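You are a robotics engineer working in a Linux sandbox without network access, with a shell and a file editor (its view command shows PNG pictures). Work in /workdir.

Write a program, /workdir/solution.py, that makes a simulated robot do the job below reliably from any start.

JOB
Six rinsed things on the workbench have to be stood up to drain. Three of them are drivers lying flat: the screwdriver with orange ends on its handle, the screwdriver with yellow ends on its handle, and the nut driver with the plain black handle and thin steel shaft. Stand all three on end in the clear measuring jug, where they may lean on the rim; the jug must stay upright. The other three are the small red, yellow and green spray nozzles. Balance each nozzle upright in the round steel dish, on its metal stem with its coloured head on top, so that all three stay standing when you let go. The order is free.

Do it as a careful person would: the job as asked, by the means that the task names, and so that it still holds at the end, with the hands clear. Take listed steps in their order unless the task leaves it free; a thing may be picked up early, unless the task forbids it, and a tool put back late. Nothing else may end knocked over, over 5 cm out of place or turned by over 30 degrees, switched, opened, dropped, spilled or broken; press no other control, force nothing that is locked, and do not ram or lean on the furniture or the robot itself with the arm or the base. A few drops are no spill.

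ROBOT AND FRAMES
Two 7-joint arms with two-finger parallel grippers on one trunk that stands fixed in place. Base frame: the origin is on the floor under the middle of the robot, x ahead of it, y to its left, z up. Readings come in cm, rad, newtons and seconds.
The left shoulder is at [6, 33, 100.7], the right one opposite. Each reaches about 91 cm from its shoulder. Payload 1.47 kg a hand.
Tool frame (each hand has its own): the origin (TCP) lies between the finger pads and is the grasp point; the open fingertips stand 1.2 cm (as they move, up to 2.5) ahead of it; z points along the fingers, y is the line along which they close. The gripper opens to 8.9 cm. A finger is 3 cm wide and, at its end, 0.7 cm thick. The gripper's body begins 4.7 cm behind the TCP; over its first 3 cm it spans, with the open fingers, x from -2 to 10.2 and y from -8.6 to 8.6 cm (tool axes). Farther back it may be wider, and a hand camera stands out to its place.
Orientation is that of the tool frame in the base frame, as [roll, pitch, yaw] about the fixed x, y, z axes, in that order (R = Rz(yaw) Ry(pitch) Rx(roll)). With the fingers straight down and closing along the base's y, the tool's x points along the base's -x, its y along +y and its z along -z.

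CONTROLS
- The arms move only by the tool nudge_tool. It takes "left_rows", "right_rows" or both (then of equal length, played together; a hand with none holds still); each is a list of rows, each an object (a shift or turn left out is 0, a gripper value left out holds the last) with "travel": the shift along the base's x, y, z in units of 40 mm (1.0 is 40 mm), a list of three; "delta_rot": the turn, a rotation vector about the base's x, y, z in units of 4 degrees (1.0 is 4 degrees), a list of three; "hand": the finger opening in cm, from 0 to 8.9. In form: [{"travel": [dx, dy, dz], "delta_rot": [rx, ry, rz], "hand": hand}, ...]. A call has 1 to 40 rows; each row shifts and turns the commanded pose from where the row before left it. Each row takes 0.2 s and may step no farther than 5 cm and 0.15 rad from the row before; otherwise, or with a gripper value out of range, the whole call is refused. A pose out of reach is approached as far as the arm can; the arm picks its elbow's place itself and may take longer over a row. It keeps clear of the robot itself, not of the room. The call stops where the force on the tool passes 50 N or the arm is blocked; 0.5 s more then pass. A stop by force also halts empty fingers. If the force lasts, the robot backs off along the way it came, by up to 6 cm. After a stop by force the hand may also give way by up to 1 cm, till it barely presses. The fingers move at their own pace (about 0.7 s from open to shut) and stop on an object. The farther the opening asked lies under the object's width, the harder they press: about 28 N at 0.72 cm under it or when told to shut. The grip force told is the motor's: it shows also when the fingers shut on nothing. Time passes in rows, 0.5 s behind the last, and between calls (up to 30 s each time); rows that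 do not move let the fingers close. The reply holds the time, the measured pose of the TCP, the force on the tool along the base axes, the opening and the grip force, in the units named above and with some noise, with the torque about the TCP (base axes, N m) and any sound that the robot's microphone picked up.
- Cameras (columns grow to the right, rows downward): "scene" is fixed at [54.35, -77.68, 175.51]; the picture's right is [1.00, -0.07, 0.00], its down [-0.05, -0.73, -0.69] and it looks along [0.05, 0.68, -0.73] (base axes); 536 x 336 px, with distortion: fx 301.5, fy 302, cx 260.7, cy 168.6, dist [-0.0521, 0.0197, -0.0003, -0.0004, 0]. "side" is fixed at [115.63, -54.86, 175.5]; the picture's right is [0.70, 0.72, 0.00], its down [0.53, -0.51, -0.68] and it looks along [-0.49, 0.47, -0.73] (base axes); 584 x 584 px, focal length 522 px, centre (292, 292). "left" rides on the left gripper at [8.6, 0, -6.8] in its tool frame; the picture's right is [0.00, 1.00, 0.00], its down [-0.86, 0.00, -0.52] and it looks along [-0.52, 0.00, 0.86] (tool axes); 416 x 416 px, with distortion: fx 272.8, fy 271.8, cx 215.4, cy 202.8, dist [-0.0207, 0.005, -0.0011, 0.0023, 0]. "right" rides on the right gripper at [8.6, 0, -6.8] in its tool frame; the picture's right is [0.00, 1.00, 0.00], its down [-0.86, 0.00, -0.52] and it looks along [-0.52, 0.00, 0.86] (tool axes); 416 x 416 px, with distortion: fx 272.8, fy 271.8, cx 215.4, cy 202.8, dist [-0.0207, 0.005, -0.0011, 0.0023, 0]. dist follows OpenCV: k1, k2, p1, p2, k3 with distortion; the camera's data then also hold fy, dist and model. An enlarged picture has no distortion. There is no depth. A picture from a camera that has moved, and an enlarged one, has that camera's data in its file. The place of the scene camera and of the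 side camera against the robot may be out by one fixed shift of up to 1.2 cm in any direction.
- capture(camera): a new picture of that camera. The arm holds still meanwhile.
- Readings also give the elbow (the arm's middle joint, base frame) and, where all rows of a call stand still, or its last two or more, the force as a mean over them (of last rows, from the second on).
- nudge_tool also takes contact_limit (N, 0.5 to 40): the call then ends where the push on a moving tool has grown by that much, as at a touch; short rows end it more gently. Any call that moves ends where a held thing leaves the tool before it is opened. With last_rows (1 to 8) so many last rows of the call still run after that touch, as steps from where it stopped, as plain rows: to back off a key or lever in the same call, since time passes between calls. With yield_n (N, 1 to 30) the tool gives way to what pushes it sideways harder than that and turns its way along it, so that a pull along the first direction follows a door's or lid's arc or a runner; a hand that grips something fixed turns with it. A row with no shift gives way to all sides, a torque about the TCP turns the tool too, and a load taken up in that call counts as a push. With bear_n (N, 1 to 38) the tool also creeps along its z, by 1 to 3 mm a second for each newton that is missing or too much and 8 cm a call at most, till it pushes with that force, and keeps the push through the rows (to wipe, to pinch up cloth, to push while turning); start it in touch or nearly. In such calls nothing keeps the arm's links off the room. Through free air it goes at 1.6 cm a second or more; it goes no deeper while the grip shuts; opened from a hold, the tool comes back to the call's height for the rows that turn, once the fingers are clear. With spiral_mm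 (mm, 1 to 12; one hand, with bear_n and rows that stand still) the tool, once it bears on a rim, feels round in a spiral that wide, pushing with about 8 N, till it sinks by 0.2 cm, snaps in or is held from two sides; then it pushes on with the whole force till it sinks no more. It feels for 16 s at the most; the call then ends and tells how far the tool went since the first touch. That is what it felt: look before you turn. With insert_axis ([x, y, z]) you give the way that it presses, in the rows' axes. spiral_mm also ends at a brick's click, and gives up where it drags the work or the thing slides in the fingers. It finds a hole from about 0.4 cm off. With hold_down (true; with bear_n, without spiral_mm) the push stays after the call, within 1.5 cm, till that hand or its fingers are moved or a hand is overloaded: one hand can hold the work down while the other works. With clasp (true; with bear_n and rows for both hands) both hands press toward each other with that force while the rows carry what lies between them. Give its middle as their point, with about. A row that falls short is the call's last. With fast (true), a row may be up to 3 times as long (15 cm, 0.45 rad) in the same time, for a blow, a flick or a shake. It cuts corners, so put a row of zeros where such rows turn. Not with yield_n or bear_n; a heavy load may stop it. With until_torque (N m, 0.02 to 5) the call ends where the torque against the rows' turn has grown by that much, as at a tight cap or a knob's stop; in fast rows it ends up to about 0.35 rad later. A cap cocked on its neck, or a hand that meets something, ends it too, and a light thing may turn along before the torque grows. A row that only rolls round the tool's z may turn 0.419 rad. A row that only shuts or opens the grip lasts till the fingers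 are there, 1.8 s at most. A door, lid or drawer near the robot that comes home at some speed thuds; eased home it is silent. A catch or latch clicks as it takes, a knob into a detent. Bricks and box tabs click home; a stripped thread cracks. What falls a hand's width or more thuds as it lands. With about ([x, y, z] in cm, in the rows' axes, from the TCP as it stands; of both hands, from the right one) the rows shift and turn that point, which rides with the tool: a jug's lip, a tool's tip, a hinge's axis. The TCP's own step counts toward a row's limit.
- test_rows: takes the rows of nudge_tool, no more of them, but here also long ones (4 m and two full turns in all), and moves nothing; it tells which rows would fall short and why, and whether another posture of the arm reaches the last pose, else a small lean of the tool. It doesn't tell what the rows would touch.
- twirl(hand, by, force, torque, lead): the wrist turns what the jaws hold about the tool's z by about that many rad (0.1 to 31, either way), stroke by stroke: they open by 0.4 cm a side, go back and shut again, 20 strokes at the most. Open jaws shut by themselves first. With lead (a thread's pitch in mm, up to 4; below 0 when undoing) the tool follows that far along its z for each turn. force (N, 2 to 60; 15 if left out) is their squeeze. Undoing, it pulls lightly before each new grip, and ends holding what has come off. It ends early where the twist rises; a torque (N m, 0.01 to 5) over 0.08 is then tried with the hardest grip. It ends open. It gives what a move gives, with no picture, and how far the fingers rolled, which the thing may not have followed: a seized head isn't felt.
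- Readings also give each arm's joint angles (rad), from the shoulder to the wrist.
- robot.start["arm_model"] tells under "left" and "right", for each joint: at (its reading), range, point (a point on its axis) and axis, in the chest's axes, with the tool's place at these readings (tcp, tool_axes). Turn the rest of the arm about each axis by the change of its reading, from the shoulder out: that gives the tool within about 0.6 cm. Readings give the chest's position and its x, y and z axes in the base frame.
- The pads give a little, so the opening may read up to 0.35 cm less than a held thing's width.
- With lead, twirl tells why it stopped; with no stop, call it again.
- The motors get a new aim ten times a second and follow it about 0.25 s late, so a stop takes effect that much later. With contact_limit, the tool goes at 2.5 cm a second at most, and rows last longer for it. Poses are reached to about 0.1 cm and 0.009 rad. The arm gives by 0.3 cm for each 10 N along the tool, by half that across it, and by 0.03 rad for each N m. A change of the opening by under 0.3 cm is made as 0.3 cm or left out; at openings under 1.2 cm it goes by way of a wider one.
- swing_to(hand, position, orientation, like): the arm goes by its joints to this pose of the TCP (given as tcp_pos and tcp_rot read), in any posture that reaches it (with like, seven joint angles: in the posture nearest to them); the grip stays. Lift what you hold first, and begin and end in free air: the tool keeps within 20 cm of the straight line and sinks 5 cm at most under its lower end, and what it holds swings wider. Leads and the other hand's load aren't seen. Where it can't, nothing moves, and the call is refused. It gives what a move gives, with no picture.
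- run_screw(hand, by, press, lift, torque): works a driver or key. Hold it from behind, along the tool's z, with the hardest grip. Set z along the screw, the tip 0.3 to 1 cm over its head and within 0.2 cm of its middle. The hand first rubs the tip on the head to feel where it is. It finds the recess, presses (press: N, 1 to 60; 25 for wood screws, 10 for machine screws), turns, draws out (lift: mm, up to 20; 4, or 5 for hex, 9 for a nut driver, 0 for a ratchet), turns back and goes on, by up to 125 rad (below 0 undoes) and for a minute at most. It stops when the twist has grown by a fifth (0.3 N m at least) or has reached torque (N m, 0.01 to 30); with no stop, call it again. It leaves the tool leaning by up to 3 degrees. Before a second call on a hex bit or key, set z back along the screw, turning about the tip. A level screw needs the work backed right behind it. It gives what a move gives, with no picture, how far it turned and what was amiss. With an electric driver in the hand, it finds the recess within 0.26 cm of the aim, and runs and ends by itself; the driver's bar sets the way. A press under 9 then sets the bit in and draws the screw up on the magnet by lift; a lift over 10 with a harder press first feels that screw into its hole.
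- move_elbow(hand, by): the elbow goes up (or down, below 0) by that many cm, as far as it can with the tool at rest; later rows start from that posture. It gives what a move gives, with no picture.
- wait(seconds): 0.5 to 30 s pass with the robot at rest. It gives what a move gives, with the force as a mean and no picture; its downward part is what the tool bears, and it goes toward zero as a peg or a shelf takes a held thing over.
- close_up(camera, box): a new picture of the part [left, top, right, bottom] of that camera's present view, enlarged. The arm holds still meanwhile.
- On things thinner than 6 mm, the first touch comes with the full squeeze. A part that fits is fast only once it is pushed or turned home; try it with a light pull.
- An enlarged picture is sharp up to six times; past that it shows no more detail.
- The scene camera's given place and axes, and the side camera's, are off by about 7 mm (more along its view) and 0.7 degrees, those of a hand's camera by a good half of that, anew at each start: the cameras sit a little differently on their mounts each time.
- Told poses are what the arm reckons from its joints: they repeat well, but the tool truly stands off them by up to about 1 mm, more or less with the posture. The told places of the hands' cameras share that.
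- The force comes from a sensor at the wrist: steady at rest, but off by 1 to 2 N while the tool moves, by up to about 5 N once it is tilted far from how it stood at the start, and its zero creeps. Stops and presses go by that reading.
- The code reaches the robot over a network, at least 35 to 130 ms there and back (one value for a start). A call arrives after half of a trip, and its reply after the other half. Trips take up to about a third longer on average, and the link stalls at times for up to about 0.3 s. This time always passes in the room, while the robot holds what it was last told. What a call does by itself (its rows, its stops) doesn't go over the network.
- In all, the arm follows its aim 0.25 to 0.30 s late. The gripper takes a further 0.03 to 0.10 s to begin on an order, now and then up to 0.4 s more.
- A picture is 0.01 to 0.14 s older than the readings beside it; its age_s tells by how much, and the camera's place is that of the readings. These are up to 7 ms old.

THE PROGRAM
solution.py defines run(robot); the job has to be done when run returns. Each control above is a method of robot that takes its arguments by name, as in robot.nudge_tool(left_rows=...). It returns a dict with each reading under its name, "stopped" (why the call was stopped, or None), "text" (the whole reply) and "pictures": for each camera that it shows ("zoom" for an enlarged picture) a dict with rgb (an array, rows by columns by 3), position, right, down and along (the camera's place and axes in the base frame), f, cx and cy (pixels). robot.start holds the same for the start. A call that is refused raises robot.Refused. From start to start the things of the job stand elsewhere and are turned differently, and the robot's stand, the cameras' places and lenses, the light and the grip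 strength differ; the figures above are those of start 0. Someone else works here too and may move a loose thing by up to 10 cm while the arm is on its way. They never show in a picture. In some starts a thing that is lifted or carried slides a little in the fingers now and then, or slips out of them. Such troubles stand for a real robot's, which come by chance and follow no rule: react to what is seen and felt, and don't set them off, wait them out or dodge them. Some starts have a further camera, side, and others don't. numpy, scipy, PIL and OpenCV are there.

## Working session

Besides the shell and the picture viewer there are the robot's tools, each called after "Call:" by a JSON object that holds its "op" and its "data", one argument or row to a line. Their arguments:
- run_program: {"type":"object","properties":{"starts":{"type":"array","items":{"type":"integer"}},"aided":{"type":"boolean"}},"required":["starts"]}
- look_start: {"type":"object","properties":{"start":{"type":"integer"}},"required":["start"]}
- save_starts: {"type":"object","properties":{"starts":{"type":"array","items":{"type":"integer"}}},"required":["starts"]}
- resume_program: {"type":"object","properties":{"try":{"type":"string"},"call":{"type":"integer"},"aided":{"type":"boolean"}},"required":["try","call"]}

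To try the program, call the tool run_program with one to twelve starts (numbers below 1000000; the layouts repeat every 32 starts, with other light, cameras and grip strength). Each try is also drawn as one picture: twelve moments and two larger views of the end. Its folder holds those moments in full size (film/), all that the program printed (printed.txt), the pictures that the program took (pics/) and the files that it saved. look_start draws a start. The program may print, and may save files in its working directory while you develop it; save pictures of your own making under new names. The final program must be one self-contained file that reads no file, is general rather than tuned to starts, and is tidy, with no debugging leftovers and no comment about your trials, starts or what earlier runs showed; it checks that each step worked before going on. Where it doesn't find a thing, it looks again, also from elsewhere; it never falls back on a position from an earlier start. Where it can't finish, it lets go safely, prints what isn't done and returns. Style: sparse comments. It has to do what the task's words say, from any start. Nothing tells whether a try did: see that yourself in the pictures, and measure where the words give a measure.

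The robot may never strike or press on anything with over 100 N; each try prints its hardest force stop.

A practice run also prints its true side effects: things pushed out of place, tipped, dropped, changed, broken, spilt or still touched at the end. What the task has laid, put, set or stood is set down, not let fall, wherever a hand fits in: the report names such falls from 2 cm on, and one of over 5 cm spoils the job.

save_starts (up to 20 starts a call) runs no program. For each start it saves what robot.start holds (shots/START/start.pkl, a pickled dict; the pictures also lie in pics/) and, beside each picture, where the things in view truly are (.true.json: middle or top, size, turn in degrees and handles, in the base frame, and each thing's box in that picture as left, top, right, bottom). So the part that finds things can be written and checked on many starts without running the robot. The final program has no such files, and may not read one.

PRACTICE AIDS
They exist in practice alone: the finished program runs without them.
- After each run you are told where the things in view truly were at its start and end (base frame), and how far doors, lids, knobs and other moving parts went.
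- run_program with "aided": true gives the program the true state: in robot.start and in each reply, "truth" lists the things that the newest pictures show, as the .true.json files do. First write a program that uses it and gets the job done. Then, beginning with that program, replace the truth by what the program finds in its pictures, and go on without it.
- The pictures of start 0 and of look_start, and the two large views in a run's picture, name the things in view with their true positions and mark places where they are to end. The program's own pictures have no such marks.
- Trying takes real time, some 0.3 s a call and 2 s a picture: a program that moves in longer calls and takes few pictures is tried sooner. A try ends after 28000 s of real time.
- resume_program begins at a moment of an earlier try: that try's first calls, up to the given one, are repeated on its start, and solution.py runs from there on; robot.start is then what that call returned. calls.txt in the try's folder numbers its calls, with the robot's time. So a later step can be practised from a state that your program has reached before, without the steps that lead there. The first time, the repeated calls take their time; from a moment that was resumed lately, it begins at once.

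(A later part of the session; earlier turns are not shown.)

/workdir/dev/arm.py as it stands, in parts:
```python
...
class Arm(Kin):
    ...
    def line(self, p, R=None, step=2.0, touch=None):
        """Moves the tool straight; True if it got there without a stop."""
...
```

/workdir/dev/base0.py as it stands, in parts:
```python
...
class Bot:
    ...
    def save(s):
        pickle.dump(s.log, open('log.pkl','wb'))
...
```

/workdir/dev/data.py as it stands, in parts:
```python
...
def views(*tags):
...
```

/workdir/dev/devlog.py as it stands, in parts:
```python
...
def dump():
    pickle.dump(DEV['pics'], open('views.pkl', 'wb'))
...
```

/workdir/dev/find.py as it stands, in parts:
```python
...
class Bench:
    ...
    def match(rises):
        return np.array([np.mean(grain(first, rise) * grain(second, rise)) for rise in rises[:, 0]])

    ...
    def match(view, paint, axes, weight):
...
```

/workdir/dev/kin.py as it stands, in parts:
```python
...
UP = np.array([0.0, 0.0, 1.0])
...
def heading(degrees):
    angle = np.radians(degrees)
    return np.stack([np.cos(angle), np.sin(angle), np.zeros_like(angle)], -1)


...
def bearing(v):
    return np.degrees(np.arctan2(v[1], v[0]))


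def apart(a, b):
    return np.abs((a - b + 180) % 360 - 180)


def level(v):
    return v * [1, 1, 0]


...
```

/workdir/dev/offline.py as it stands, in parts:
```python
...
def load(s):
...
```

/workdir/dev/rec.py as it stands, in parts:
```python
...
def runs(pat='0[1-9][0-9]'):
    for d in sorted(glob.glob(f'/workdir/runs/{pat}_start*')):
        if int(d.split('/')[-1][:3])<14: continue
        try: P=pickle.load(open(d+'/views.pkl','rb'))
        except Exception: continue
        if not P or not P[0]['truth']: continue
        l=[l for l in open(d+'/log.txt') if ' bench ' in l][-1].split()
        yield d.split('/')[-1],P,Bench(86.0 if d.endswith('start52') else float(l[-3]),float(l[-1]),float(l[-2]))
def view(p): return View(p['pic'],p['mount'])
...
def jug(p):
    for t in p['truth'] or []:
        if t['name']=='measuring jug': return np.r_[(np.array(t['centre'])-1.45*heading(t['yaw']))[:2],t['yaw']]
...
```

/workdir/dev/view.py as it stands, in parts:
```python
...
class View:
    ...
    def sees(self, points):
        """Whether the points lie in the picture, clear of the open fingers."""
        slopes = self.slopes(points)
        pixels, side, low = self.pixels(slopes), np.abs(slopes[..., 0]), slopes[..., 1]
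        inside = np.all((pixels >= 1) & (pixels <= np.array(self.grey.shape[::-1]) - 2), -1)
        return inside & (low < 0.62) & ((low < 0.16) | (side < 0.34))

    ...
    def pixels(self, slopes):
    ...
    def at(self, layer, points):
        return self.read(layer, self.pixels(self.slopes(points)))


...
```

```bash
cd /workdir; grep -n -E '#(6[0-9]|7[0-9]|8[0-9]|9[0-2]) ' runs/025_start160/log.txt | cut -c1-220 | head -90; sed -n 60,366p dev/find.py
```

```text
112: 170.0 #60 saw {'ora': ([76.5, 19.9, 353.7], 0.94), 'yel': ([74.8, 35.0, -1.9], 0.94), 'jug': ([75.1, 12.6, 64.8], 1.62), 'dis': ([71.7, 3.6], 0.25)}
113: 173.1 #61   l nudge [ 70.75  19.96 115.19] w 4.39 g 0.1 F [ 0.1 -0.5  0.1] T [7. 1. 1.]  
114: 173.1 #61 route 0 2 5.2
115: 179.6 #62   l nudge [68.46 33.67 99.13] w 4.39 g 0.0 F [-0.3 -0.7  0.2] T [10. -4.  3.]  
116: 179.6 #62    off 0.16 [-0.89  0.52  1.07  1.66 -0.54  0.96 -2.94]
117: 181.4 #63   l nudge [68.41 20.83 97.07] w 4.39 g 0.1 F [ 0.2 -0.5 -0.2] T [7. 1. 1.]  
118: 181.4 #63    off 0.54 [-0.06  0.36  0.31  1.67 -0.19  0.84 -2.94]
119: 181.4 #63 route 0 1 1.9
120: 185.1 #64   r nudge [ 69.93 -12.23 121.27] w 8.89 g 0.0 F [ 0.4 -1.3 -0.7] T [ 8. -2. 11.]  
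121: 185.1 #64    off 0.4 [-0.16  0.42  0.17  1.42  1.54  1.36 -1.84]
122: 185.1 #64 == take orange screwdriver [68.45 20.74 89.11] [ 0.29 -0.03 -0.96] q [-0.06  0.36  0.31  1.67 -0.19  0.84 -2.94]
123: 185.1 #64 route 0 2 2.7
124: 187.2 #65   l nudge [68.46 33.68 99.14] w 4.39 g 0.0 F [-0.1 -1.1 -0.5] T [14. -5.  3.]  
125: 187.2 #65    off 0.18 [-0.89  0.52  1.07  1.66 -0.54  0.96 -2.94]
126: 189.2 #66   l nudge [68.46 20.72 97.04] w 4.39 g 0.1 F [ 0.1 -1.  -0.1] T [13. -1.  3.]  
127: 189.2 #66    off 0.53 [-0.06  0.36  0.31  1.67 -0.19  0.84 -2.94]
128: 190.3 #68 shift [-0.34  0.05 -0.  ] 0.6 0.5500649
129: 193.1 #69   l nudge [68.46 20.76 92.57] w 4.39 g 0.1 F [ 0.  -0.7 -0.1] T [10. -1.  2.]  
130: 196.5 #70   l nudge [68.42 20.79 89.09] w 4.39 g 0.1 F [-0.2 -0.9  0. ] T [12. -3.  3.]  
131: 197.7 #71   l nudge [68.47 20.75 89.12] w 2.99 g 27.8 F [-0.4 -0.5 -0.2] T [10.  0.  3.]  
132: 197.7 #71    TRUE cross screwdriver [76.5 19.4 87.2] -10.0 100
133: 198.8 #72 expect [-7.11  0.    3.79] [-0.96 -0.    0.29]
134: 199.9 #73    HELD cross screwdriver [-7.24 -0.51  4.17] tilt 100
135: 199.9 #74    HELD cross screwdriver [-7.24 -0.51  4.17] tilt 100
136: 199.9 #74 jug [75.01 12.07 64.24] 0.7342916 0.72729313
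137: 199.9 #74 == carry orange screwdriver 0.86 [ 0.88  0.08 -0.46] [ 0.44  0.5  -0.12  1.15 -0.68  0.57  0.78]
138: 199.9 #74 low path 53 top 122.36 depth 9.74
139: 211.2 #75   l nudge [ 77.25   9.22 119.92] w 2.99 g 27.9 F [ 0.  -1.1 -1. ] T [ 7. -3. 13.]  
140: 211.2 #75    HELD cross screwdriver [-7.25 -0.45  4.17] tilt 62
141: 211.2 #75    TRUE measuring jug [79.5 31.4 91.1] 115.0 86
142: 211.2 #75    TRUE flat screwdriver [75.1 34.4 87.5] 2.0 22
143: 214.4 #76   l nudge [ 75.83  12.55 122.37] w 2.99 g 28.0 F [ 0.1 -1.  -1. ] T [ 6. -1. 13.]  
144: 214.4 #76    HELD cross screwdriver [-7.25 -0.43  4.31] tilt 83
145: 215.2 #77   l nudge [ 75.84  12.58 122.32] w 2.99 g 28.0 F [ 0.2 -1.1 -1.1] T [ 7. -1. 13.]  
146: 215.2 #77    HELD cross screwdriver [-7.23 -0.47  4.24] tilt 84
147: 216.3 #78   l wait [ 75.84  12.56 122.34] w 2.99 g 28.3 F [ 0.2 -1.  -1. ] T [ 7. -1. 12.]  
148: 216.3 #78    HELD cross screwdriver [-7.24 -0.49  4.25] tilt 84
149: 217.4 #79    HELD cross screwdriver [-7.24 -0.49  4.25] tilt 84
150: 217.4 #80    HELD cross screwdriver [-7.24 -0.49  4.25] tilt 84
151: 219.2 #81   l nudge [ 80.33  10.46 122.42] w 2.99 g 28.1 F [ 0.  -1.2 -1. ] T [ 7. -1. 15.]  
152: 219.2 #81    HELD cross screwdriver [-7.21 -0.45  4.28] tilt 83
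153: 220.3 #82   l wait [ 80.43  10.49 122.33] w 2.99 g 27.3 F [ 0.2 -1.1 -1.1] T [ 6.  0. 13.]  
154: 220.3 #82    HELD cross screwdriver [-7.26 -0.43  4.2 ] tilt 83
155: 221.4 #83    HELD cross screwdriver [-7.26 -0.44  4.21] tilt 83
156: 221.4 #84    HELD cross screwdriver [-7.26 -0.44  4.21] tilt 83
157: 221.4 #84 held [-7.47  0.    4.4 ] [-0.93 -0.    0.36] was [-0.96 -0.    0.29] 0.7059989
158: 221.4 #84 jug [ 75.87  11.49 138.  ] 0.28994954 0.11913708
159: 221.4 #84 route 0 1 0.6
160: 223.9 #85   l nudge [ 80.61  10.48 123.11] w 2.99 g 28.1 F [ 0.  -1.  -0.6] T [ 6.  1. 13.]  
161: 223.9 #85    HELD cross screwdriver [-7.2  -0.39  4.24] tilt 84
162: 223.9 #85    off 0.01 [ 0.21  0.57  0.29  0.98 -0.84  0.78  0.75]
163: 232.6 #86   l nudge [ 78.64  10.78 109.06] w 2.99 g 28.3 F [ 0.3 -1.1 -1. ] T [ 7.  1. 12.]  
164: 232.6 #86    HELD cross screwdriver [-7.26 -0.49  4.25] tilt 84
165: 234.8 #87   l nudge [ 78.2   10.91 106.2 ] w 2.99 g 27.7 F [ 0.  -1.1 -0.7] T [ 7.  3. 13.]  
166: 234.8 #87    HELD cross screwdriver [-7.27 -0.44  4.3 ] tilt 84
167: 235.9 #88   l wait [ 78.21  10.92 106.23] w 2.99 g 28.1 F [ 0.2 -1.  -0.9] T [ 6.  2. 12.]  
168: 235.9 #88    HELD cross screwdriver [-7.22 -0.45  4.26] tilt 84
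169: 244.6 #89   l nudge [ 78.23  10.87 104.4 ] w 2.99 g 27.5 F [ 0.4 -1.   0.3] T [ 7.  2. 12.] stopped in row 40 (left hand): the force on the tool changed by as much as was asked; the commanded pose now lies on the ro
170: 244.6 #89    HELD cross screwdriver [-7.2  -0.4   4.22] tilt 84
171: 245.8 #90   l wait [ 78.23  10.87 104.4 ] w 2.99 g 28.1 F [ 0.5 -1.1  0. ] T [ 9.  2. 14.]  
172: 245.8 #90    HELD cross screwdriver [-7.2  -0.4   4.22] tilt 84
173: 245.8 #90 touch True [-0.08 -0.26 -1.07]
174: 246.8 #91   l nudge [ 78.31  10.93 104.41] w 4.29 g 0.0 F [ 0.1 -0.9 -0.2] T [ 7.  0. 11.]  
175: 246.8 #91    TRUE cross screwdriver [81.3  5.1 87.9] 140.0 69
176: 247.9 #92    TRUE cross screwdriver [80.6  4.  87.5] 138.0 22

def placed(poses, shape, height):
    """The (along, across) points of a shape for each pose (x, y, yaw), at one height."""
    shape = np.asarray(shape, float)
    along, across = heading(poses[:, 2:3]), heading(poses[:, 2:3] + 90)
    origin = np.c_[poses[:, :2], np.full(len(poses), height)][:, None]
    return origin + along * shape[:, :1] + across * shape[:, 1:]


def grid(along, across):
    return np.array([(a, b) for a in along for b in across], float)


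def spots(view, bench, height, step, deepest=25):
    """Places over the bench's front strip that the view shows."""
    middle = view.eye @ bench.across
    points = bench.point(*np.meshgrid(np.arange(0, deepest, step), middle + np.arange(-45, 45, step)), height)
    return points[view.sees(points)]


JUG_HEIGHT, JUG_RADIUS, JUG_FLOOR = 14.5, 5.85, 0.85
DISH_HEIGHT, DISH_RADIUS, DISH_FLOOR = 4.2, 7.5, 1.4


def jug_rim(angles):
    """The rim's radius by the angle from the handle; the spout lies opposite."""
    return JUG_RADIUS + 1.2 * np.exp(-np.abs((angles % 360 - 180) / 19) ** 1.6)


def find_jug(view, bench, near=None):
    """The jug's axis and the bearing of its handle as (x, y, yaw), near a pose if given, and how well it fits."""
    height = bench.top + JUG_HEIGHT

    def stands_out(middle, *sides):
        # Clear plastic looks lighter than the bench and darker than the floor.
        low, high = np.minimum(*sides), np.maximum(*sides)
        return np.where(low > 3 * view.dark, low - middle, middle - high) / (0.15 * view.dark + 0.05 * middle)

    def rim(poses, angles, radii):
        rings = (placed(poses, (radii + off)[:, None] * heading(angles)[:, :2], height) for off in (0, -0.45, 0.45))
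        return np.clip(stands_out(*(view.at(view.grey, ring) for ring in rings)), -0.3, 1).mean(1)

    def whole(poses):
        angles = np.arange(0, 360, 6.0)
        inner, outer = (view.at(view.grey, placed(poses, grid([7.2, 7.7, 8.2, 8.7], [-off, off]), height - 1)) + 5
                        for off in (0.6, 1.45))
        edges = np.abs(np.log(inner / outer)).reshape(len(poses), -1, 2).min(2)
        return rim(poses, angles, jug_rim(angles)) + 0.2 * np.tanh(edges / 0.2).mean(1)

    if near is not None:
        return climb(whole, near, [0.9, 0.9, 8], 11, 3)
    seeds = spots(view, bench, JUG_HEIGHT, 0.25) * [1, 1, 0]
    if not len(seeds):
        return None, 0
    seeds = ranked(lambda c: rim(c, np.arange(0, 360, 20.0), np.full(18, JUG_RADIUS)), seeds)[:40]
    poses = (seeds[:, None] + np.arange(0, 360, 6)[:, None] * UP).reshape(-1, 3)
    return climb(whole, ranked(whole, poses)[0], [0.4, 0.4, 8], 7, 3)


def find_dish(view, bench, near=None):
    """The dish's middle as (x, y), near a place if given, and how well it fits."""
    def score(places, count=48):
        poses, ring = np.c_[places[:, :2], np.zeros(len(places))], heading(np.arange(count) * 360 / count)[:, :2]
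        inner, outer = (view.at(view.grey, placed(poses, radius * ring, bench.top + DISH_HEIGHT)) + 5
                        for radius in (DISH_RADIUS - 0.25, DISH_RADIUS + 0.3))
        floor = view.at(view.grey, placed(poses, 4.5 * ring[::4], bench.top + DISH_FLOOR))
        return np.tanh(1.5 * np.abs(np.log(inner / outer))).mean(1) * ramp(floor / view.dark, 1.2, 2.2).mean(1)

    if near is not None:
        return climb(score, near, [0.9, 0.9], 11, 3)
    seeds = spots(view, bench, DISH_HEIGHT, 0.35)
    if not len(seeds):
        return None, 0
    return climb(score, ranked(lambda c: score(c, 24), seeds)[0, :2], [0.5, 0.5], 9, 3)


# Lengths from the neck to the handle's end and to the tip.
DRIVERS = {'orange screwdriver': (10.35, 10.0), 'yellow screwdriver': (10.7, 10.7), 'nut driver': (10.45, 12.45)}
NOZZLES = ('red nozzle', 'yellow nozzle', 'green nozzle')
AXIS_HEIGHT = 1.55


def handle_radius(behind_neck):
    return np.interp(behind_neck, [0, 3, 6, 9], [1.3, 1.3, 1.65, 1.7])


def find_drivers(view, bench, kinds, near=None):
    """For each kind, the best fitting lying pose (neck x, neck y, yaw to the tip), near one if given, and its score."""
    paint = {kind: blur(view.colour(kind), 0.7) for kind in DRIVERS if kind != 'nut driver'}
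    painted = np.maximum(*paint.values())
    smooth = np.log(blur(view.even, 1.2) + 5)
    purple = (smooth[..., 0] + smooth[..., 2]) / 2 - smooth[..., 1]

    def look(layer, poses, along, across, radius=0.0):
        shape = grid(along, across)
        bulge = np.sqrt(np.maximum(radius ** 2 - shape[:, 1:] ** 2, 0))
        points = placed(poses, shape, bench.top + AXIS_HEIGHT) + bulge * UP
        return view.at(layer, points).reshape(len(poses), len(along), -1)

    def steel(poses, along, gap=0.75, full=0.9):
        left, middle, right = np.moveaxis(look(view.grey, poses, along, [-gap, 0, gap]), -1, 0)
        bright = np.maximum(middle - np.maximum(left, right), 0)
        dim = np.maximum(np.minimum(left, right) - middle, 0) / 2
        on_bench = np.minimum(left, right) < 2.2 * view.dark
        return np.tanh(np.where(on_bench, bright, dim) / (full * view.dark)).mean(1)

    def score(kind, poses):
        butt, tip = DRIVERS[kind]
        shaft = np.linspace(0.2, tip - (2.9 if kind == 'nut driver' else 1.7), 20)
        shaft = (steel(poses, shaft) + steel(poses, shaft + 0.1, full=3.0)) / 1.5
        if kind != 'nut driver':
            colour = paint[kind]
            ends = (look(colour, poses, [-2.2, -1.3, -0.45], [-1.0, 0, 1.0], 1.3).mean((1, 2))
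                    + look(colour, poses, [0.7 - butt, 1.4 - butt], [-1.2, 1.2], 1.5).mean((1, 2))) / 2
            around = (look(colour, poses, [2.1 - butt, -5.5, -2.75], [-0.7, 0.7], 1.3).mean((1, 2))
                      + look(colour, poses, [-0.35 - butt, 0.35], [-0.7, 0.7]).mean((1, 2)) / 2
                      + look(colour, poses, [-1.3], [-1.7, 1.7]).mean((1, 2)) / 2)
            return 0.7 * (ends - around) + 0.4 * shaft
        handle = np.linspace(-9.0, -1.0, 9)
        tint = look(purple, poses, handle, [-2.3, -0.7, 0, 0.7, 2.3]) @ [-1 / 2, 1 / 3, 1 / 3, 1 / 3, -1 / 2]
        light = look(view.grey, poses, handle, [-0.7, 0, 0.7], 1.5) / view.dark
        socket = steel(poses, np.linspace(tip - 2.4, tip - 0.2, 8), 1.1)
        neck = steel(poses, [0.25, 0.6, 1.0], 0.55, 1.5) - steel(poses, [-0.3, -0.8, -1.4, -2.0], 0.55, 1.5)
        beyond = steel(poses, [tip + 0.4, tip + 0.9, tip + 1.5], 1.1, 2.0)
        spot = look(view.grey, poses, [-10.15, -9.5, -8.8], [-0.6, -0.3, 0, 0.3, 0.6], 1.3).min(-1)
        hole = ramp(np.minimum(spot[:, 0], spot[:, 2]) / (spot[:, 1] + 3), 1.0, 2.0)
        return (0.4 * shaft + 0.1 * socket + 0.3 * neck - 0.2 * beyond
                + 0.2 * hole + 0.3 * np.clip(tint / 0.04, -1, 1).mean(1)
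                - ramp(light, 2.6, 3.8).mean((1, 2)) - ramp(steel(poses, handle, 1.1, 2.0), 0.25, 1.25)
                - 2 * look(painted, poses, [-9.5, -2, -1, tip - 1.5, tip + 0.8], [-0.9, 0.9], 1.3).mean((1, 2)))

    def refine(kind, pose):
        def moved(moves):
            yaw = pose[2] + moves[:, 2]
            pivot = pose + (3 + moves[:, :1]) * heading(pose[2]) + moves[:, 1:2] * heading(pose[2] + 90)
            return np.c_[(pivot - 3 * heading(yaw))[:, :2], yaw]

        move, quality = climb(lambda moves: score(kind, moved(moves)), np.zeros(3), [1.6, 0.4, 4], 11, 4)
        return moved(move[None])[0], quality

    def fan(strength, count):
        best = seeds[np.argsort(-view.at(strength, seeds))[:count]] * [1, 1, 0]
        return (best[:, None] + np.arange(0, 360, 4)[:, None] * UP).reshape(-1, 3)

    def guesses(kind):
        if kind == 'nut driver':
            ridge = cv2.morphologyEx(view.grey, cv2.MORPH_TOPHAT, np.ones((2 * int(view.f[0] / 80) + 1,) * 2))
            poses = fan(ridge / (view.grey - ridge + view.dark), 2500)
            poses = ranked(lambda c: steel(c, np.linspace(-2.5, 2.5, 5)), poses)[:5000]
            return poses - 3.0 * heading(poses[:, 2])
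        poses = fan(blur(paint[kind], view.f[0] / 100), 900)
        poses = ranked(lambda c: look(paint[kind], c, [0, -4.0, -8.2], [-0.9, 0.9], 1.3).mean(2) @ [1, -1, 1], poses)
        return (poses + 1.3 * heading(poses[:, 2]))[:3000]

    if near is not None:
        return {kind: refine(kind, near) for kind in kinds}
    seeds = spots(view, bench, AXIS_HEIGHT, 0.25)
    found = {}
    for kind in kinds if len(seeds) else ():
        butt, tip = DRIVERS[kind]
        pose, quality = refine(kind, ranked(lambda c: score(kind, c), guesses(kind))[0])
        if view.sees(placed(pose[None], grid([1 - butt, 0, tip - 1], [0]), bench.top + AXIS_HEIGHT)).all():
            found[kind] = pose, quality
    return found


def changes(first, second):
    """Where two pictures from one place differ, from 0 to 1."""
    ratio = np.log(blur(first.rgb, 0.7) + 0.3 * first.dark) - np.log(blur(second.rgb, 0.7) + 0.3 * first.dark)
    return np.tanh(np.abs(ratio - np.median(ratio, (0, 1))).max(-1) / 0.3).astype(np.float32)


def outline_fit(view, changed, kind, necks, axes):
    """How well drivers at these poses match the changed part of a picture."""
    tip, sides = DRIVERS[kind][1], unit(np.cross(axes, necks - view.eye))

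    def mean(along, across=(0,)):
        shape = grid(along, across)
        return view.at(changed, necks[:, None] + shape[:, :1] * axes[:, None] + shape[:, 1:] * sides[:, None]).mean(1)

    shaft, handle = np.linspace(0.6, tip - 0.4, 14), [-0.4, -1.2, -2.0]
    return (0.6 * (mean(shaft) - mean(shaft, [-1.0, 1.0]))
            + 0.25 * (mean(handle, [-0.8, 0.8]) - mean(handle, [-1.9, 1.9]) / 2 - mean([0.5, 1.0], [-0.9, 0.9]) / 2)
            + 0.15 * (mean([tip - 0.9, tip - 0.4]) - mean([tip + 0.4, tip + 0.9])))


def fit_held(views, poses, kind, held):
    """A driver's (neck, axis) in the tool frame, from two pictures between which only the hand moved."""
    changed, (neck, axis) = changes(*views), held
    grip = neck - axis * neck[0] / axis[0]

    def shifted(moves):
        angle, slide, sink = np.radians(moves[:, :1]), moves[:, 1:2], moves[:, 2:]
        axes = np.cos(angle) * axis + np.sin(angle) * np.cross([0, 1, 0], axis)
        return grip + ((neck - grip) @ axis + slide) * axes + sink * np.cross([0, 1, 0], axes), axes

    def score(moves):
        necks, axes = shifted(moves)
        return np.mean([outline_fit(views[0], changed, kind, p + necks @ R.T, axes @ R.T) for p, R in poses], 0)

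    moves = np.array(list(itertools.product(np.arange(-80, 80.1, 1.25), np.arange(-4, 5.1, 1.0), (-0.8, 0, 0.8))))
    move, quality = climb(score, ranked(score, moves)[0], [4, 1, 0.8], 9, 3)
    necks, axes = shifted(move[None])
    return (necks[0], axes[0]), quality


def leaning(jug, floor, kind, stands):
    """Necks and axes of drivers in the jug, given as (foot x and y from its middle, bearing of the rest on its rim)."""
    tip = DRIVERS[kind][1]
    feet = np.c_[jug[:2] + stands[:, :2], np.full(len(stands), floor)]
    room = jug_rim(stands[:, 2:] - jug[2]) - 0.15 - handle_radius(14.4 - tip)
    axes = unit(feet - np.r_[jug[:2], floor + JUG_HEIGHT - JUG_FLOOR] - room * heading(stands[:, 2]))
    return feet - tip * axes, axes


def find_standing(view, bench, jug, kind):
    """The best fitting (neck, axis) of a driver that stands in the jug, seen from above, and its score."""
    paint = {name: blur(view.colour(name), 0.7) for name in DRIVERS if name != 'nut driver'}
    smooth = np.log(blur(view.even, 1.0) + 5)
    (butt, tip), angles = DRIVERS[kind], np.radians(np.arange(-100, 101, 20))[:, None]

    def score(stands):
        necks, axes = (part[:, None] for part in leaning(jug, bench.top + JUG_FLOOR, kind, stands))
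        end = necks - (butt - 1.4) * axes
        side = unit(np.cross(axes, end - view.eye))
        round_end = np.sin(angles) * side + np.cos(angles) * np.cross(side, unit(end - view.eye))
        behind = np.repeat([1.2, 3.0, 4.5, 6.0], 2)[:, None]
        flanks, out = necks - behind * axes, np.resize([1, -1], (8, 1)) * side
        inner, outer = (np.hstack([end + (1.65 + off) * round_end, flanks + (handle_radius(behind) + off) * out])
                        for off in (-0.3, 0.3))
        step = view.at(smooth, inner) - view.at(smooth, outer)
        edge = np.tanh(np.abs(step).max(-1) / 0.2).mean(1)
        steel = necks + np.linspace(tip - 6, tip - 1.2, 7)[:, None] * axes
        left, middle, right = (view.at(view.grey, steel + off * side) + 5 for off in (-0.75, 0, 0.75))
        shaft = np.tanh(np.log(np.minimum(left, right) / middle).clip(0) / 0.25).mean(1)
        if kind in paint:
            colour = view.at(paint[kind], inner) - view.at(paint[kind], outer)
            return 0.25 * edge + 0.1 * shaft + 0.55 * colour[:, :11].mean(1) + 0.15 * colour[:, 11:13].mean(1)
        tint = np.clip(step @ [0.5, -1, 0.5] / 0.04, -1, 1).mean(1)
        body = view.at(view.grey, inner)
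        rough = np.abs(np.log(body / np.median(body, 1, keepdims=True))).mean(1)
        return (0.5 * edge + 0.3 * shaft + 0.5 * tint - 0.5 * rough - ramp(body / view.dark, 2.6, 3.8).mean(1)
                - view.at(np.maximum(*paint.values()), inner).mean(1))

    steps = np.arange(-4.5, 4.6, 0.75)
    feet = [foot for foot in grid(steps, steps) if np.hypot(*foot) < 4.6]
    stands = np.array([(*foot, lean) for foot in feet for lean in range(0, 360, 4)])
    stand, quality = climb(score, ranked(score, stands)[0], [0.8, 0.8, 6], 7, 3)
    necks, axes = leaning(jug, bench.top + JUG_FLOOR, kind, stand[None])
    return (necks[0], axes[0]), quality


# The height of a nozzle head's middle when the nozzle stands, lies, or rests on its head.
HEAD_HEIGHT, LYING_HEIGHT, UPTURNED_HEIGHT = 2.52, 1.15, 0.56
# A lying nozzle slopes down to its foot, unless it is balanced level on its head's side.
HEAD_RADIUS, LYING_SLOPE = 1.1, 17


def find_heads(view, colour):
    """Blobs of a nozzle head's colour: the ray to each and the distance its size implies."""
    bright, shaded = (np.uint8(blur(view.colour(colour, lit), 0.7) > 0.45) for lit in (1.0, 0.55))
    # A head's reflection in the steel dish is much paler than the head.
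    chroma = blur(view.chroma, 1.0) * bright
    core = np.uint8(chroma > 0.45 * cv2.dilate(chroma, np.ones((61, 61))))
    mask = shaded & cv2.dilate(core, np.ones((11, 11)))
    # Glare, or the nozzle's own stem, can cut a head's patch into pieces.
    outlines, heads = [], []
    for size in (3, 21):
        closed = cv2.morphologyEx(mask, cv2.MORPH_CLOSE, cv2.getStructuringElement(cv2.MORPH_ELLIPSE, (size, size)))
        outlines.extend(cv2.findContours(closed, cv2.RETR_EXTERNAL, cv2.CHAIN_APPROX_NONE)[0])
    for outline in outlines:
        hull = cv2.convexHull(outline)
        if cv2.contourArea(hull) < 30 or cv2.contourArea(outline) < 0.3 * cv2.contourArea(hull):
            continue
        rays = view.rays(hull[:, 0].astype(float))
        facing = unit(rays.mean(0))
        frame = unit(np.cross(facing, view.axes[1]))
        frame = np.array([frame, np.cross(facing, frame)])
        flat = np.float32(1000 * (rays @ frame.T) / (rays @ facing)[:, None])
        moments, sides = cv2.moments(flat), sorted(cv2.minAreaRect(flat)[1])
        ray = unit(facing + np.array([moments['m10'], moments['m01']]) / moments['m00'] / 1000 @ frame)
        radius = np.sqrt(moments['m00'] / np.pi) / 1000
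        if sides[1] < 2.2 * sides[0] and view.sees(view.eye + 10 * (ray + 0.9 * radius * np.r_[frame, -frame])).all():
            heads.append((ray, HEAD_RADIUS / radius))
    return heads


def find_stem(views, colour, head):
    """The yaw and the slope from a lying nozzle's head to the foot of its stem."""
    def match(view, paint, axes, weight):
        ray = unit(head - view.eye)
        out = heading(np.arange(0, 360, 7.5)) @ align(UP, ray).T
        along = np.sum(axes * out, -1, keepdims=True)
        outline = head + 0.85 * unit(out - along * axes) + 0.33 * np.tanh(8 * along) * axes + 0.25 * out
        edge = (view.at(paint, outline - 0.15 * out) - view.at(paint, outline + 0.15 * out)).mean(1)
        stem, side = head + np.linspace(1.2, 2.2, 7)[:, None] * axes, unit(np.cross(axes, ray))
        light = np.log([[view.at(view.grey, stem + way * off * side) + 5 for off in (0.15, 0.28, 0.4, 0.8)]
                        for way in (1, -1)])
        stands_out = np.abs(light[:, 3:] - light[:, :3]).max(1).min(0) - np.abs(light[0, 3] - light[1, 3]) / 2
        return edge + weight * (np.tanh(stands_out / 0.5) * (1 - view.at(paint, stem))).mean(1)

    def both(angles, weight):
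        return sum(match(*seen, sloping(angles[:, :1], angles[:, 1:]), weight) for seen in zip(views, paints))

    paints = [blur(view.colour(colour, 0.55), 0.7) for view in views]
    angles, _ = climb(lambda angles: both(angles, 1.0), [0, 12], [180, 5], 41, 1)
    return climb(lambda angles: both(angles, 0.15), angles, [15, 20], 21, 2)[0]
```

```bash
cd /workdir; cat dev/pv.py dev/rec.py; python - <<'E'
import pickle
P=pickle.load(open('runs/025_start160/views.pkl','rb'))
for i,p in enumerate(P[:32]): print(i,p['n'],p['hand'],p['tag'][:50])
E
```

```text
import sys,pickle,numpy as np
from PIL import Image, ImageDraw
# pv.py out cols size run:idx,idx ...
out=sys.argv[1]; cols=int(sys.argv[2]); size=int(sys.argv[3]); ims=[]
for a in sys.argv[4:]:
    run,sel=a.split(':'); P=pickle.load(open(f'/workdir/runs/{run}/views.pkl','rb'))
    idx=[int(i) for i in sel.split(',')] if sel[0].isdigit() else [i for i,p in enumerate(P) if p['tag'].startswith(sel)]
    for i in idx:
        m=Image.fromarray(np.uint8(P[i]['pic']['rgb'])).resize((size,size),Image.LANCZOS)
        ImageDraw.Draw(m).text((2,2),f"{run[-7:]} {i} #{P[i]['n']} {P[i]['tag'][:22]}",fill=(0,255,255)); ims.append(m)
rows=(len(ims)+cols-1)//cols; W=Image.new('RGB',(cols*size,rows*size))
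for i,m in enumerate(ims): W.paste(m,(i%cols*size,i//cols*size))
W.save(out)
"""recorded pictures of full runs, with truth"""
import sys; sys.path.insert(0,'/workdir/dev')
import pickle,glob,re,numpy as np
from find import *
np.set_printoptions(precision=2, suppress=True, linewidth=170)
TN={'cross screwdriver':'orange screwdriver','flat screwdriver':'yellow screwdriver','nut driver':'nut driver'}
def runs(pat='0[1-9][0-9]'):
    for d in sorted(glob.glob(f'/workdir/runs/{pat}_start*')):
        if int(d.split('/')[-1][:3])<14: continue
        try: P=pickle.load(open(d+'/views.pkl','rb'))
        except Exception: continue
        if not P or not P[0]['truth']: continue
        l=[l for l in open(d+'/log.txt') if ' bench ' in l][-1].split()
        yield d.split('/')[-1],P,Bench(86.0 if d.endswith('start52') else float(l[-3]),float(l[-1]),float(l[-2]))
def view(p): return View(p['pic'],p['mount'])
def lying(p):
    out={}
    for t in p['truth'] or []:
        if t['name'] in TN and t['centre'][2]<87.8:
            k=TN[t['name']]; b,tip=DRIVERS[k]
            out[k]=np.r_[(np.array(t['centre'])-heading(t['yaw'])*(tip-b)/2)[:2],t['yaw']]
    return out
def jug(p):
    for t in p['truth'] or []:
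        if t['name']=='measuring jug': return np.r_[(np.array(t['centre'])-1.45*heading(t['yaw']))[:2],t['yaw']]
def dish(p):
    for t in p['truth'] or []:
        if 'dish' in t['name']: return np.array(t['centre'][:2])
0 3 left prepare
1 5 left prepare
2 8 right prepare
3 10 right prepare
4 13 right prepare
5 17 left prepare
6 20 left prepare
7 24 right prepare
8 27 right prepare
9 30 right prepare
10 33 right prepare
11 37 left locate jug
12 40 left locate orange screwdriver
13 46 left take orange screwdriver [67.03 28.83 89.39] [ 0.17
14 57 left locate jug
15 60 left locate orange screwdriver
16 68 left take orange screwdriver [68.45 20.74 89.11] [ 0.29
17 74 right take orange screwdriver [68.45 20.74 89.11] [ 0.29
18 80 right carry orange screwdriver 0.8607847324148313 [ 0.88
19 84 right carry orange screwdriver 0.8607847324148313 [ 0.88
20 100 left locate jug
21 104 right locate jug
22 108 left locate jug
23 111 left locate jug
24 115 right locate jug
25 118 right locate jug
26 122 left locate jug
27 125 left locate jug
28 128 left locate jug
29 131 left locate jug
30 135 right locate jug
31 138 right locate jug
```

```bash
cd /workdir; python dev/pv.py /tmp/a.png 3 500 025_start160:14,15,16,17,18,19
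```

```text
(no output)
```

View /tmp/a.png

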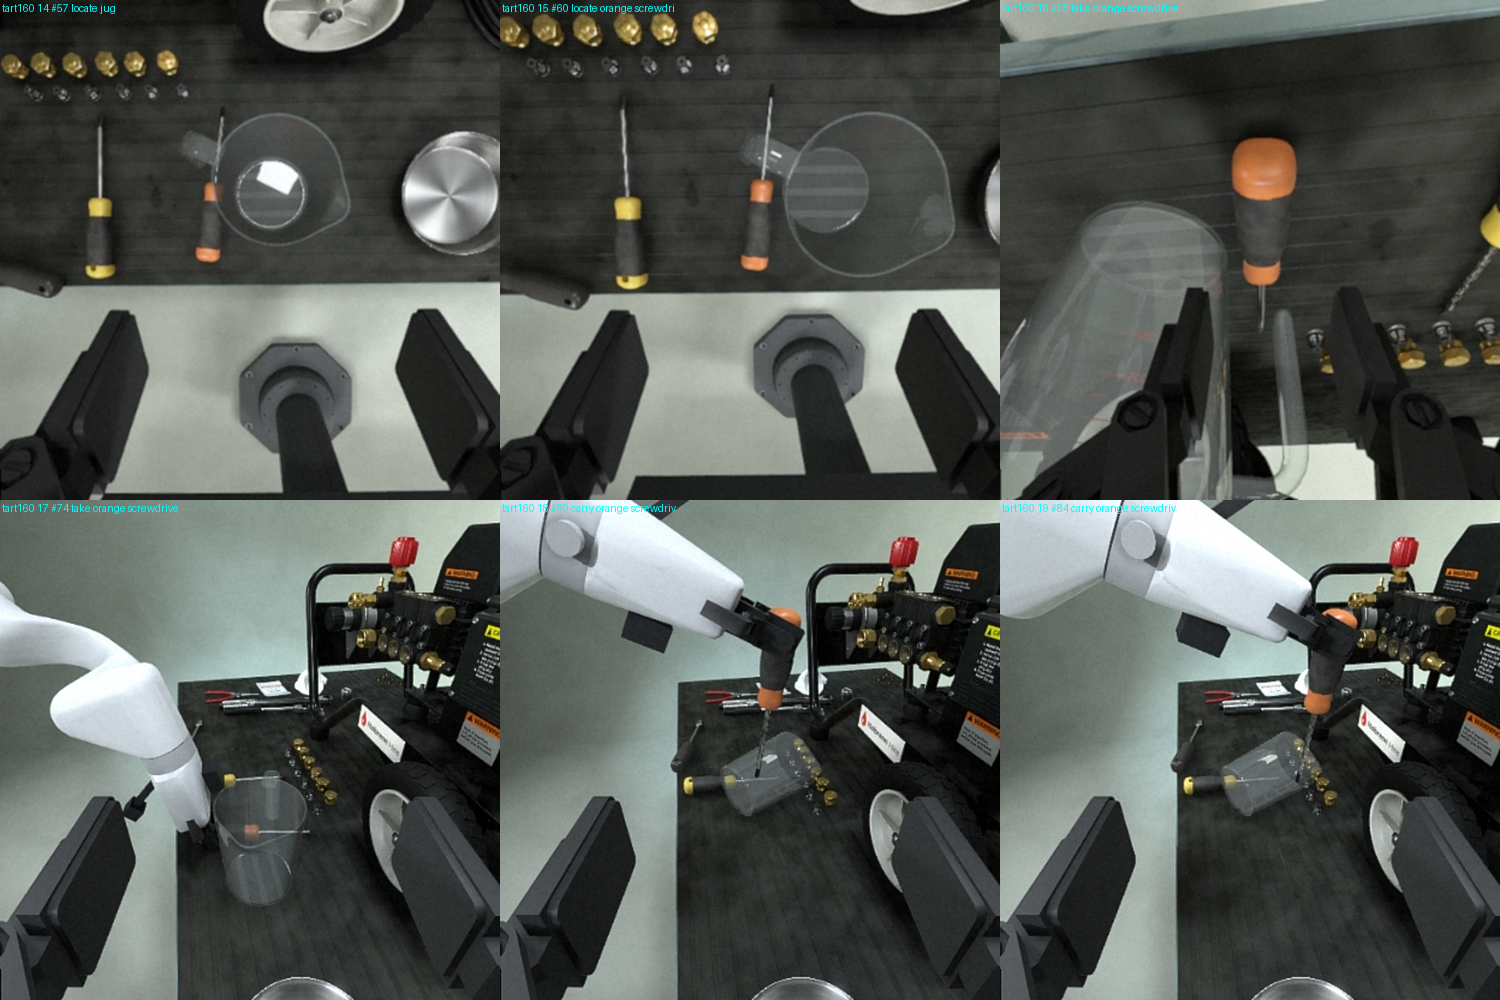

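```bash
cd /workdir/dev; cat view.py | sed -n 1,75p; cat > /tmp/t_hook.py <<'E'
import sys; sys.path.insert(0,'/workdir/dev')
from rec import *
from PIL import Image, ImageDraw
ims=[]
for name,P,bench in runs('02[45]'):
    for p in P:
        if not p['tag'].startswith('take') or p['w']<8: continue
        j=jug(p)
        if j is None: continue
        v=view(p)
        side=apart(bearing(np.r_[j[:2],0]-level(v.eye)),j[2])
        if 70<side<110 and len(ims)<4 and v.sees(np.r_[j[:2],92]):
            c=v.pixels(np.r_[j[:2],93.0]) if hasattr(v,'pixels') else None
            ims.append((v,j,name))
            break
print(len(ims)); pickle.dump([(n) for v,j,n in ims],open('/tmp/h.pkl','wb'))
out=[]
for v,j,n in ims:
    r,z=np.meshgrid(np.arange(-9,12,0.04),np.arange(17,-1,-0.04))
    pts=np.r_[j[:2],86]+r[...,None]*heading(j[2])+z[...,None]*UP
    im=np.clip(v.at(v.grey,pts)*2.0,0,255).astype(np.uint8)
    im=np.dstack([im]*3).copy()
    for zz in range(0,16,2): cv2.line(im,(0,int((17-zz)/0.04)),(12,int((17-zz)/0.04)),(255,255,0)); cv2.putText(im,str(zz),(14,int((17-zz)/0.04)+4),0,0.4,(255,255,0)); cv2.line(im,(510,int((17-zz)/0.04)),(525,int((17-zz)/0.04)),(255,255,0))
    for rr in range(-8,12,2): cv2.line(im,(int((rr+9)/0.04),0),(int((rr+9)/0.04),12),(255,255,0)); cv2.putText(im,str(rr),(int((rr+9)/0.04)-5,24),0,0.4,(255,255,0))
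    out.append(im)
Image.fromarray(np.vstack([np.hstack(out[:2]),np.hstack(out[2:4])])).save('/tmp/a.png')
E
python /tmp/t_hook.py
```

```text
from kin import *
# ---
LENS = np.array([8.6, 0.0, -6.8])
LENS_AXES = np.array([[0, 1, 0], [-0.8557, 0, -0.5175], [-0.5175, 0, 0.8557]])
HUES = {'red': (-8, 13), 'orange': (19, 13), 'yellow': (52, 17), 'green': (142, 35)}
BENCH_TINT = np.float32([1.02, 1.05, 0.93])
FINGER_EDGES = [[(1.35, 5.23, 0.2), (1.35, 5.23, 0.8)], [(1.35, 5.08, 1.17), (1.35, 4.67, 1.17)],
                [(1.0, 4.42, 1.1), (-1.0, 4.42, 1.1)], [(-1.5, 4.42, 0.5), (-1.5, 4.42, -0.3)]]


def ranked(score, candidates):
    """The candidates, best first; score rates an array of them and is given a few at a time to save memory."""
    parts = np.array_split(candidates, len(candidates) // 1500 + 1)
    return candidates[np.argsort(-np.concatenate([score(part) for part in parts]), kind='stable')]


def climb(score, start, span, steps=9, rounds=4):
    """Grid search that narrows around its best point; returns that point and its score."""
    best, span = np.array(start, float), np.array(span, float)
    for _ in range(rounds):
        cube = np.stack(np.meshgrid(*[np.linspace(-1, 1, steps)] * len(best)), -1).reshape(-1, len(best))
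        best, span = ranked(score, best + span * cube)[0], span * 2.5 / (steps - 1)
        steps = min(steps, 7)
    return best, score(best[None])[0]


def ramp(value, low, high):
    return np.clip((value - low) / (high - low), 0, 1)


def blur(layer, sigma):
    return cv2.GaussianBlur(layer, (0, 0), sigma)


class View:
    """One picture and its camera; mount corrects the camera's place (cm, own axes) and its roll."""

    def __init__(self, picture, mount=(0.0, 0.0, 0.0, 0.0)):
        self.rgb, self.mount = np.asarray(picture['rgb'], np.float32), mount
        told = Rotation.from_matrix([picture['right'], picture['down'], picture['along']]).as_matrix()
        self.eye = np.array(picture['position'], float) + np.array(mount[:3]) @ told
        self.axes = turn(UP, mount[3]) @ told
        self.f = np.array([picture['f'], picture.get('fy', picture['f'])], float)
        self.centre = np.array([picture['cx'], picture['cy']]) - 0.5
        self.dist = np.array(picture.get('dist', np.zeros(5)), float)
        self.grey = blur(self.rgb.mean(-1), 0.6)
        dark = self.rgb[self.grey <= np.percentile(self.grey, 40)].mean(0) + 1
        self.dark = dark.mean()
        unclipped = 1 - 0.6 * ramp(self.rgb.max(-1, keepdims=True), 200, 255)
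        self.even = self.rgb * (BENCH_TINT * self.dark / dark) ** unclipped
        self.chroma = np.ptp(self.even, axis=-1) / self.dark

    def colour(self, name, lit=1.0):
        """How much each pixel looks like that paint, from 0 to 1; a lower lit takes in shaded parts."""
        hue, vivid, _ = np.moveaxis(cv2.cvtColor(self.even, cv2.COLOR_RGB2HSV), -1, 0)
        middle, width = HUES[name.split()[0]]
        off = np.abs((hue - middle + 180) % 360 - 180)
        return ramp(width - off, -3, 3) * ramp(vivid, 0.1, 0.3) * ramp(self.chroma, 0.3 * lit, lit)

    def sees(self, points):
        """Whether the points lie in the picture, clear of the open fingers."""
        slopes = self.slopes(points)
        pixels, side, low = self.pixels(slopes), np.abs(slopes[..., 0]), slopes[..., 1]
        inside = np.all((pixels >= 1) & (pixels <= np.array(self.grey.shape[::-1]) - 2), -1)
        return inside & (low < 0.62) & ((low < 0.16) | (side < 0.34))

    def rays(self, pixels):
        slopes = cv2.undistortPoints((np.reshape(pixels, (-1, 1, 2)) - self.centre) / self.f, np.eye(3), self.dist)
        return unit(np.c_[slopes[:, 0], np.ones(len(slopes))] @ self.axes)

    def slopes(self, points):
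        local = (points - self.eye) @ self.axes.T
        return local[..., :2] / np.maximum(local[..., 2:], 1e-3)

    def pixels(self, slopes):Traceback (most recent call last):
  File "/tmp/t_hook.py", line 13, in <module>
    c=v.pixels(np.r_[j[:2],93.0]) if hasattr(v,'pixels') else None
      ~~~~~~~~^^^^^^^^^^^^^^^^^^^
  File "/workdir/dev/view.py", line 76, in pixels
    x, y = np.moveaxis(np.clip(slopes, -1.5, 1.5), -1, 0)
    ^^^^
ValueError: too many values to unpack (expected 2)
```

```bash
cd /workdir; python - <<'E'
import glob,re,numpy as np
rows=[];touch=[]
for d in sorted(glob.glob('runs/02[0-9]_start*')):
    first=None; cur=None
    for l in open(d+'/log.txt'):
        if '== take' in l: first=None; cur='driver' if 'driver' in l else 'noz'; stage='take'
        if '== carry' in l: stage='carry'
        if '== turn' in l or 'TROUBLE' in l: stage='x'
        m=re.match(r'\s*[\d.]+ #(\d+) jug \[.*\] (\S+) (\S+)',l)
        if m:
            q,f=float(m[2]),float(m[3])
            if stage=='take': first=f
            else: rows.append((first,f,q,d[5:],m[1]))
        m=re.match(r'.* touch (\w+) \[(.*)\]',l)
        if m and cur=='driver' and stage=='carry': touch.append((float(m[2].split()[2]),m[1],d[5:]))
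print(len(rows))
for r in sorted(rows,key=lambda r:r[1])[:22]: print(r)
print(np.percentile([r[1] for r in rows],[5,25,50]))
touch.sort(); print(len(touch),touch[:10],touch[-6:], np.percentile([t[0] for t in touch],[5,50,95]))
E
```

```text
Traceback (most recent call last):
  File "<stdin>", line 5, in <module>
FileNotFoundError: [Errno 2] No such file or directory: 'runs/020_start0/log.txt'
```

```bash
cd /workdir/dev; sed -i '/hasattr/d' /tmp/t_hook.py; python /tmp/t_hook.py
```

```text
4
```

```bash
cd /workdir; cat > /tmp/jst.py <<'E'
import glob,re,numpy as np
rows=[];touch=[]
for f in sorted(glob.glob('runs/0[2-9][0-9]_start*/log.txt')):
    d=f[:-8]; first=None; cur=None; stage=''
    for l in open(f):
        if '== take' in l: first=None; cur='driver' if 'driver' in l else 'noz'; stage='take'
        if '== carry' in l: stage='carry'
        if '== turn' in l or 'TROUBLE' in l: stage='x'
        m=re.match(r'\s*[\d.]+ #(\d+) jug \[.*\] (\S+) (\S+)',l)
        if m:
            q,fi=float(m[2]),float(m[3])
            if stage=='take': first=round(fi,2)
            else: rows.append((first,round(fi,2),round(q,2),d[5:],m[1]))
        m=re.match(r'.* touch (\w+) \[(.*)\]',l)
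        if m and cur=='driver' and stage=='carry': touch.append((float(m[2].split()[2]),m[1],d[5:]))
print(len(rows))
for r in sorted(rows,key=lambda r:r[1])[:22]: print(r)
print(np.percentile([r[1] for r in rows],[5,25,50]))
touch.sort(); print(len(touch),touch[:10],touch[-6:], np.percentile([t[0] for t in touch],[5,50,95]))
E
python /tmp/jst.py
```

```text
175
(0.73, 0.12, 0.29, '025_start160', '84')
(0.06, 0.13, 0.15, '022_start98', '111')
(0.42, 0.13, 0.44, '023_start143', '559')
(0.05, 0.16, 0.23, '022_start98', '153')
(0.2, 0.18, 0.28, '021_start118', '145')
(0.26, 0.21, 0.29, '022_start124', '146')
(0.0, 0.21, 0.27, '022_start98', '69')
(0.14, 0.23, 0.32, '025_start162', '118')
(0.25, 0.25, 0.31, '022_start126', '148')
(0.28, 0.27, 0.26, '025_start161', '63')
(0.26, 0.28, 0.22, '021_start122', '158')
(0.28, 0.28, 0.46, '022_start124', '61')
(0.37, 0.28, 0.35, '025_start164', '62')
(0.28, 0.29, 0.27, '024_start143', '160')
(0.31, 0.3, 0.3, '023_start141', '149')
(0.31, 0.3, 0.31, '024_start136', '125')
(0.33, 0.3, 0.27, '025_start157', '143')
(0.32, 0.31, 0.49, '025_start164', '103')
(0.35, 0.32, 0.32, '022_start123', '63')
(0.25, 0.32, 0.47, '022_start124', '105')
(0.35, 0.32, 0.32, '022_start128', '126')
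(0.32, 0.32, 0.3, '023_start134', '61')
[0.264 0.37  0.46 ]
162 [(-1.36, 'True', '023_start139'), (-1.16, 'True', '023_start139'), (-1.15, 'True', '023_start141'), (-1.09, 'True', '024_start146'), (-1.07, 'True', '025_start160'), (-1.04, 'True', '023_start141'), (-1.04, 'True', '024_start136'), (-0.99, 'True', '023_start136'), (-0.9, 'True', '023_start136'), (-0.89, 'True', '024_start153')] [(0.43, 'True', '021_start121'), (0.59, 'True', '021_start119'), (0.66, 'True', '025_start156'), (0.75, 'True', '022_start127'), (0.87, 'True', '021_start109'), (1.01, 'True', '025_start154')] [-0.8995 -0.36    0.3565]
```

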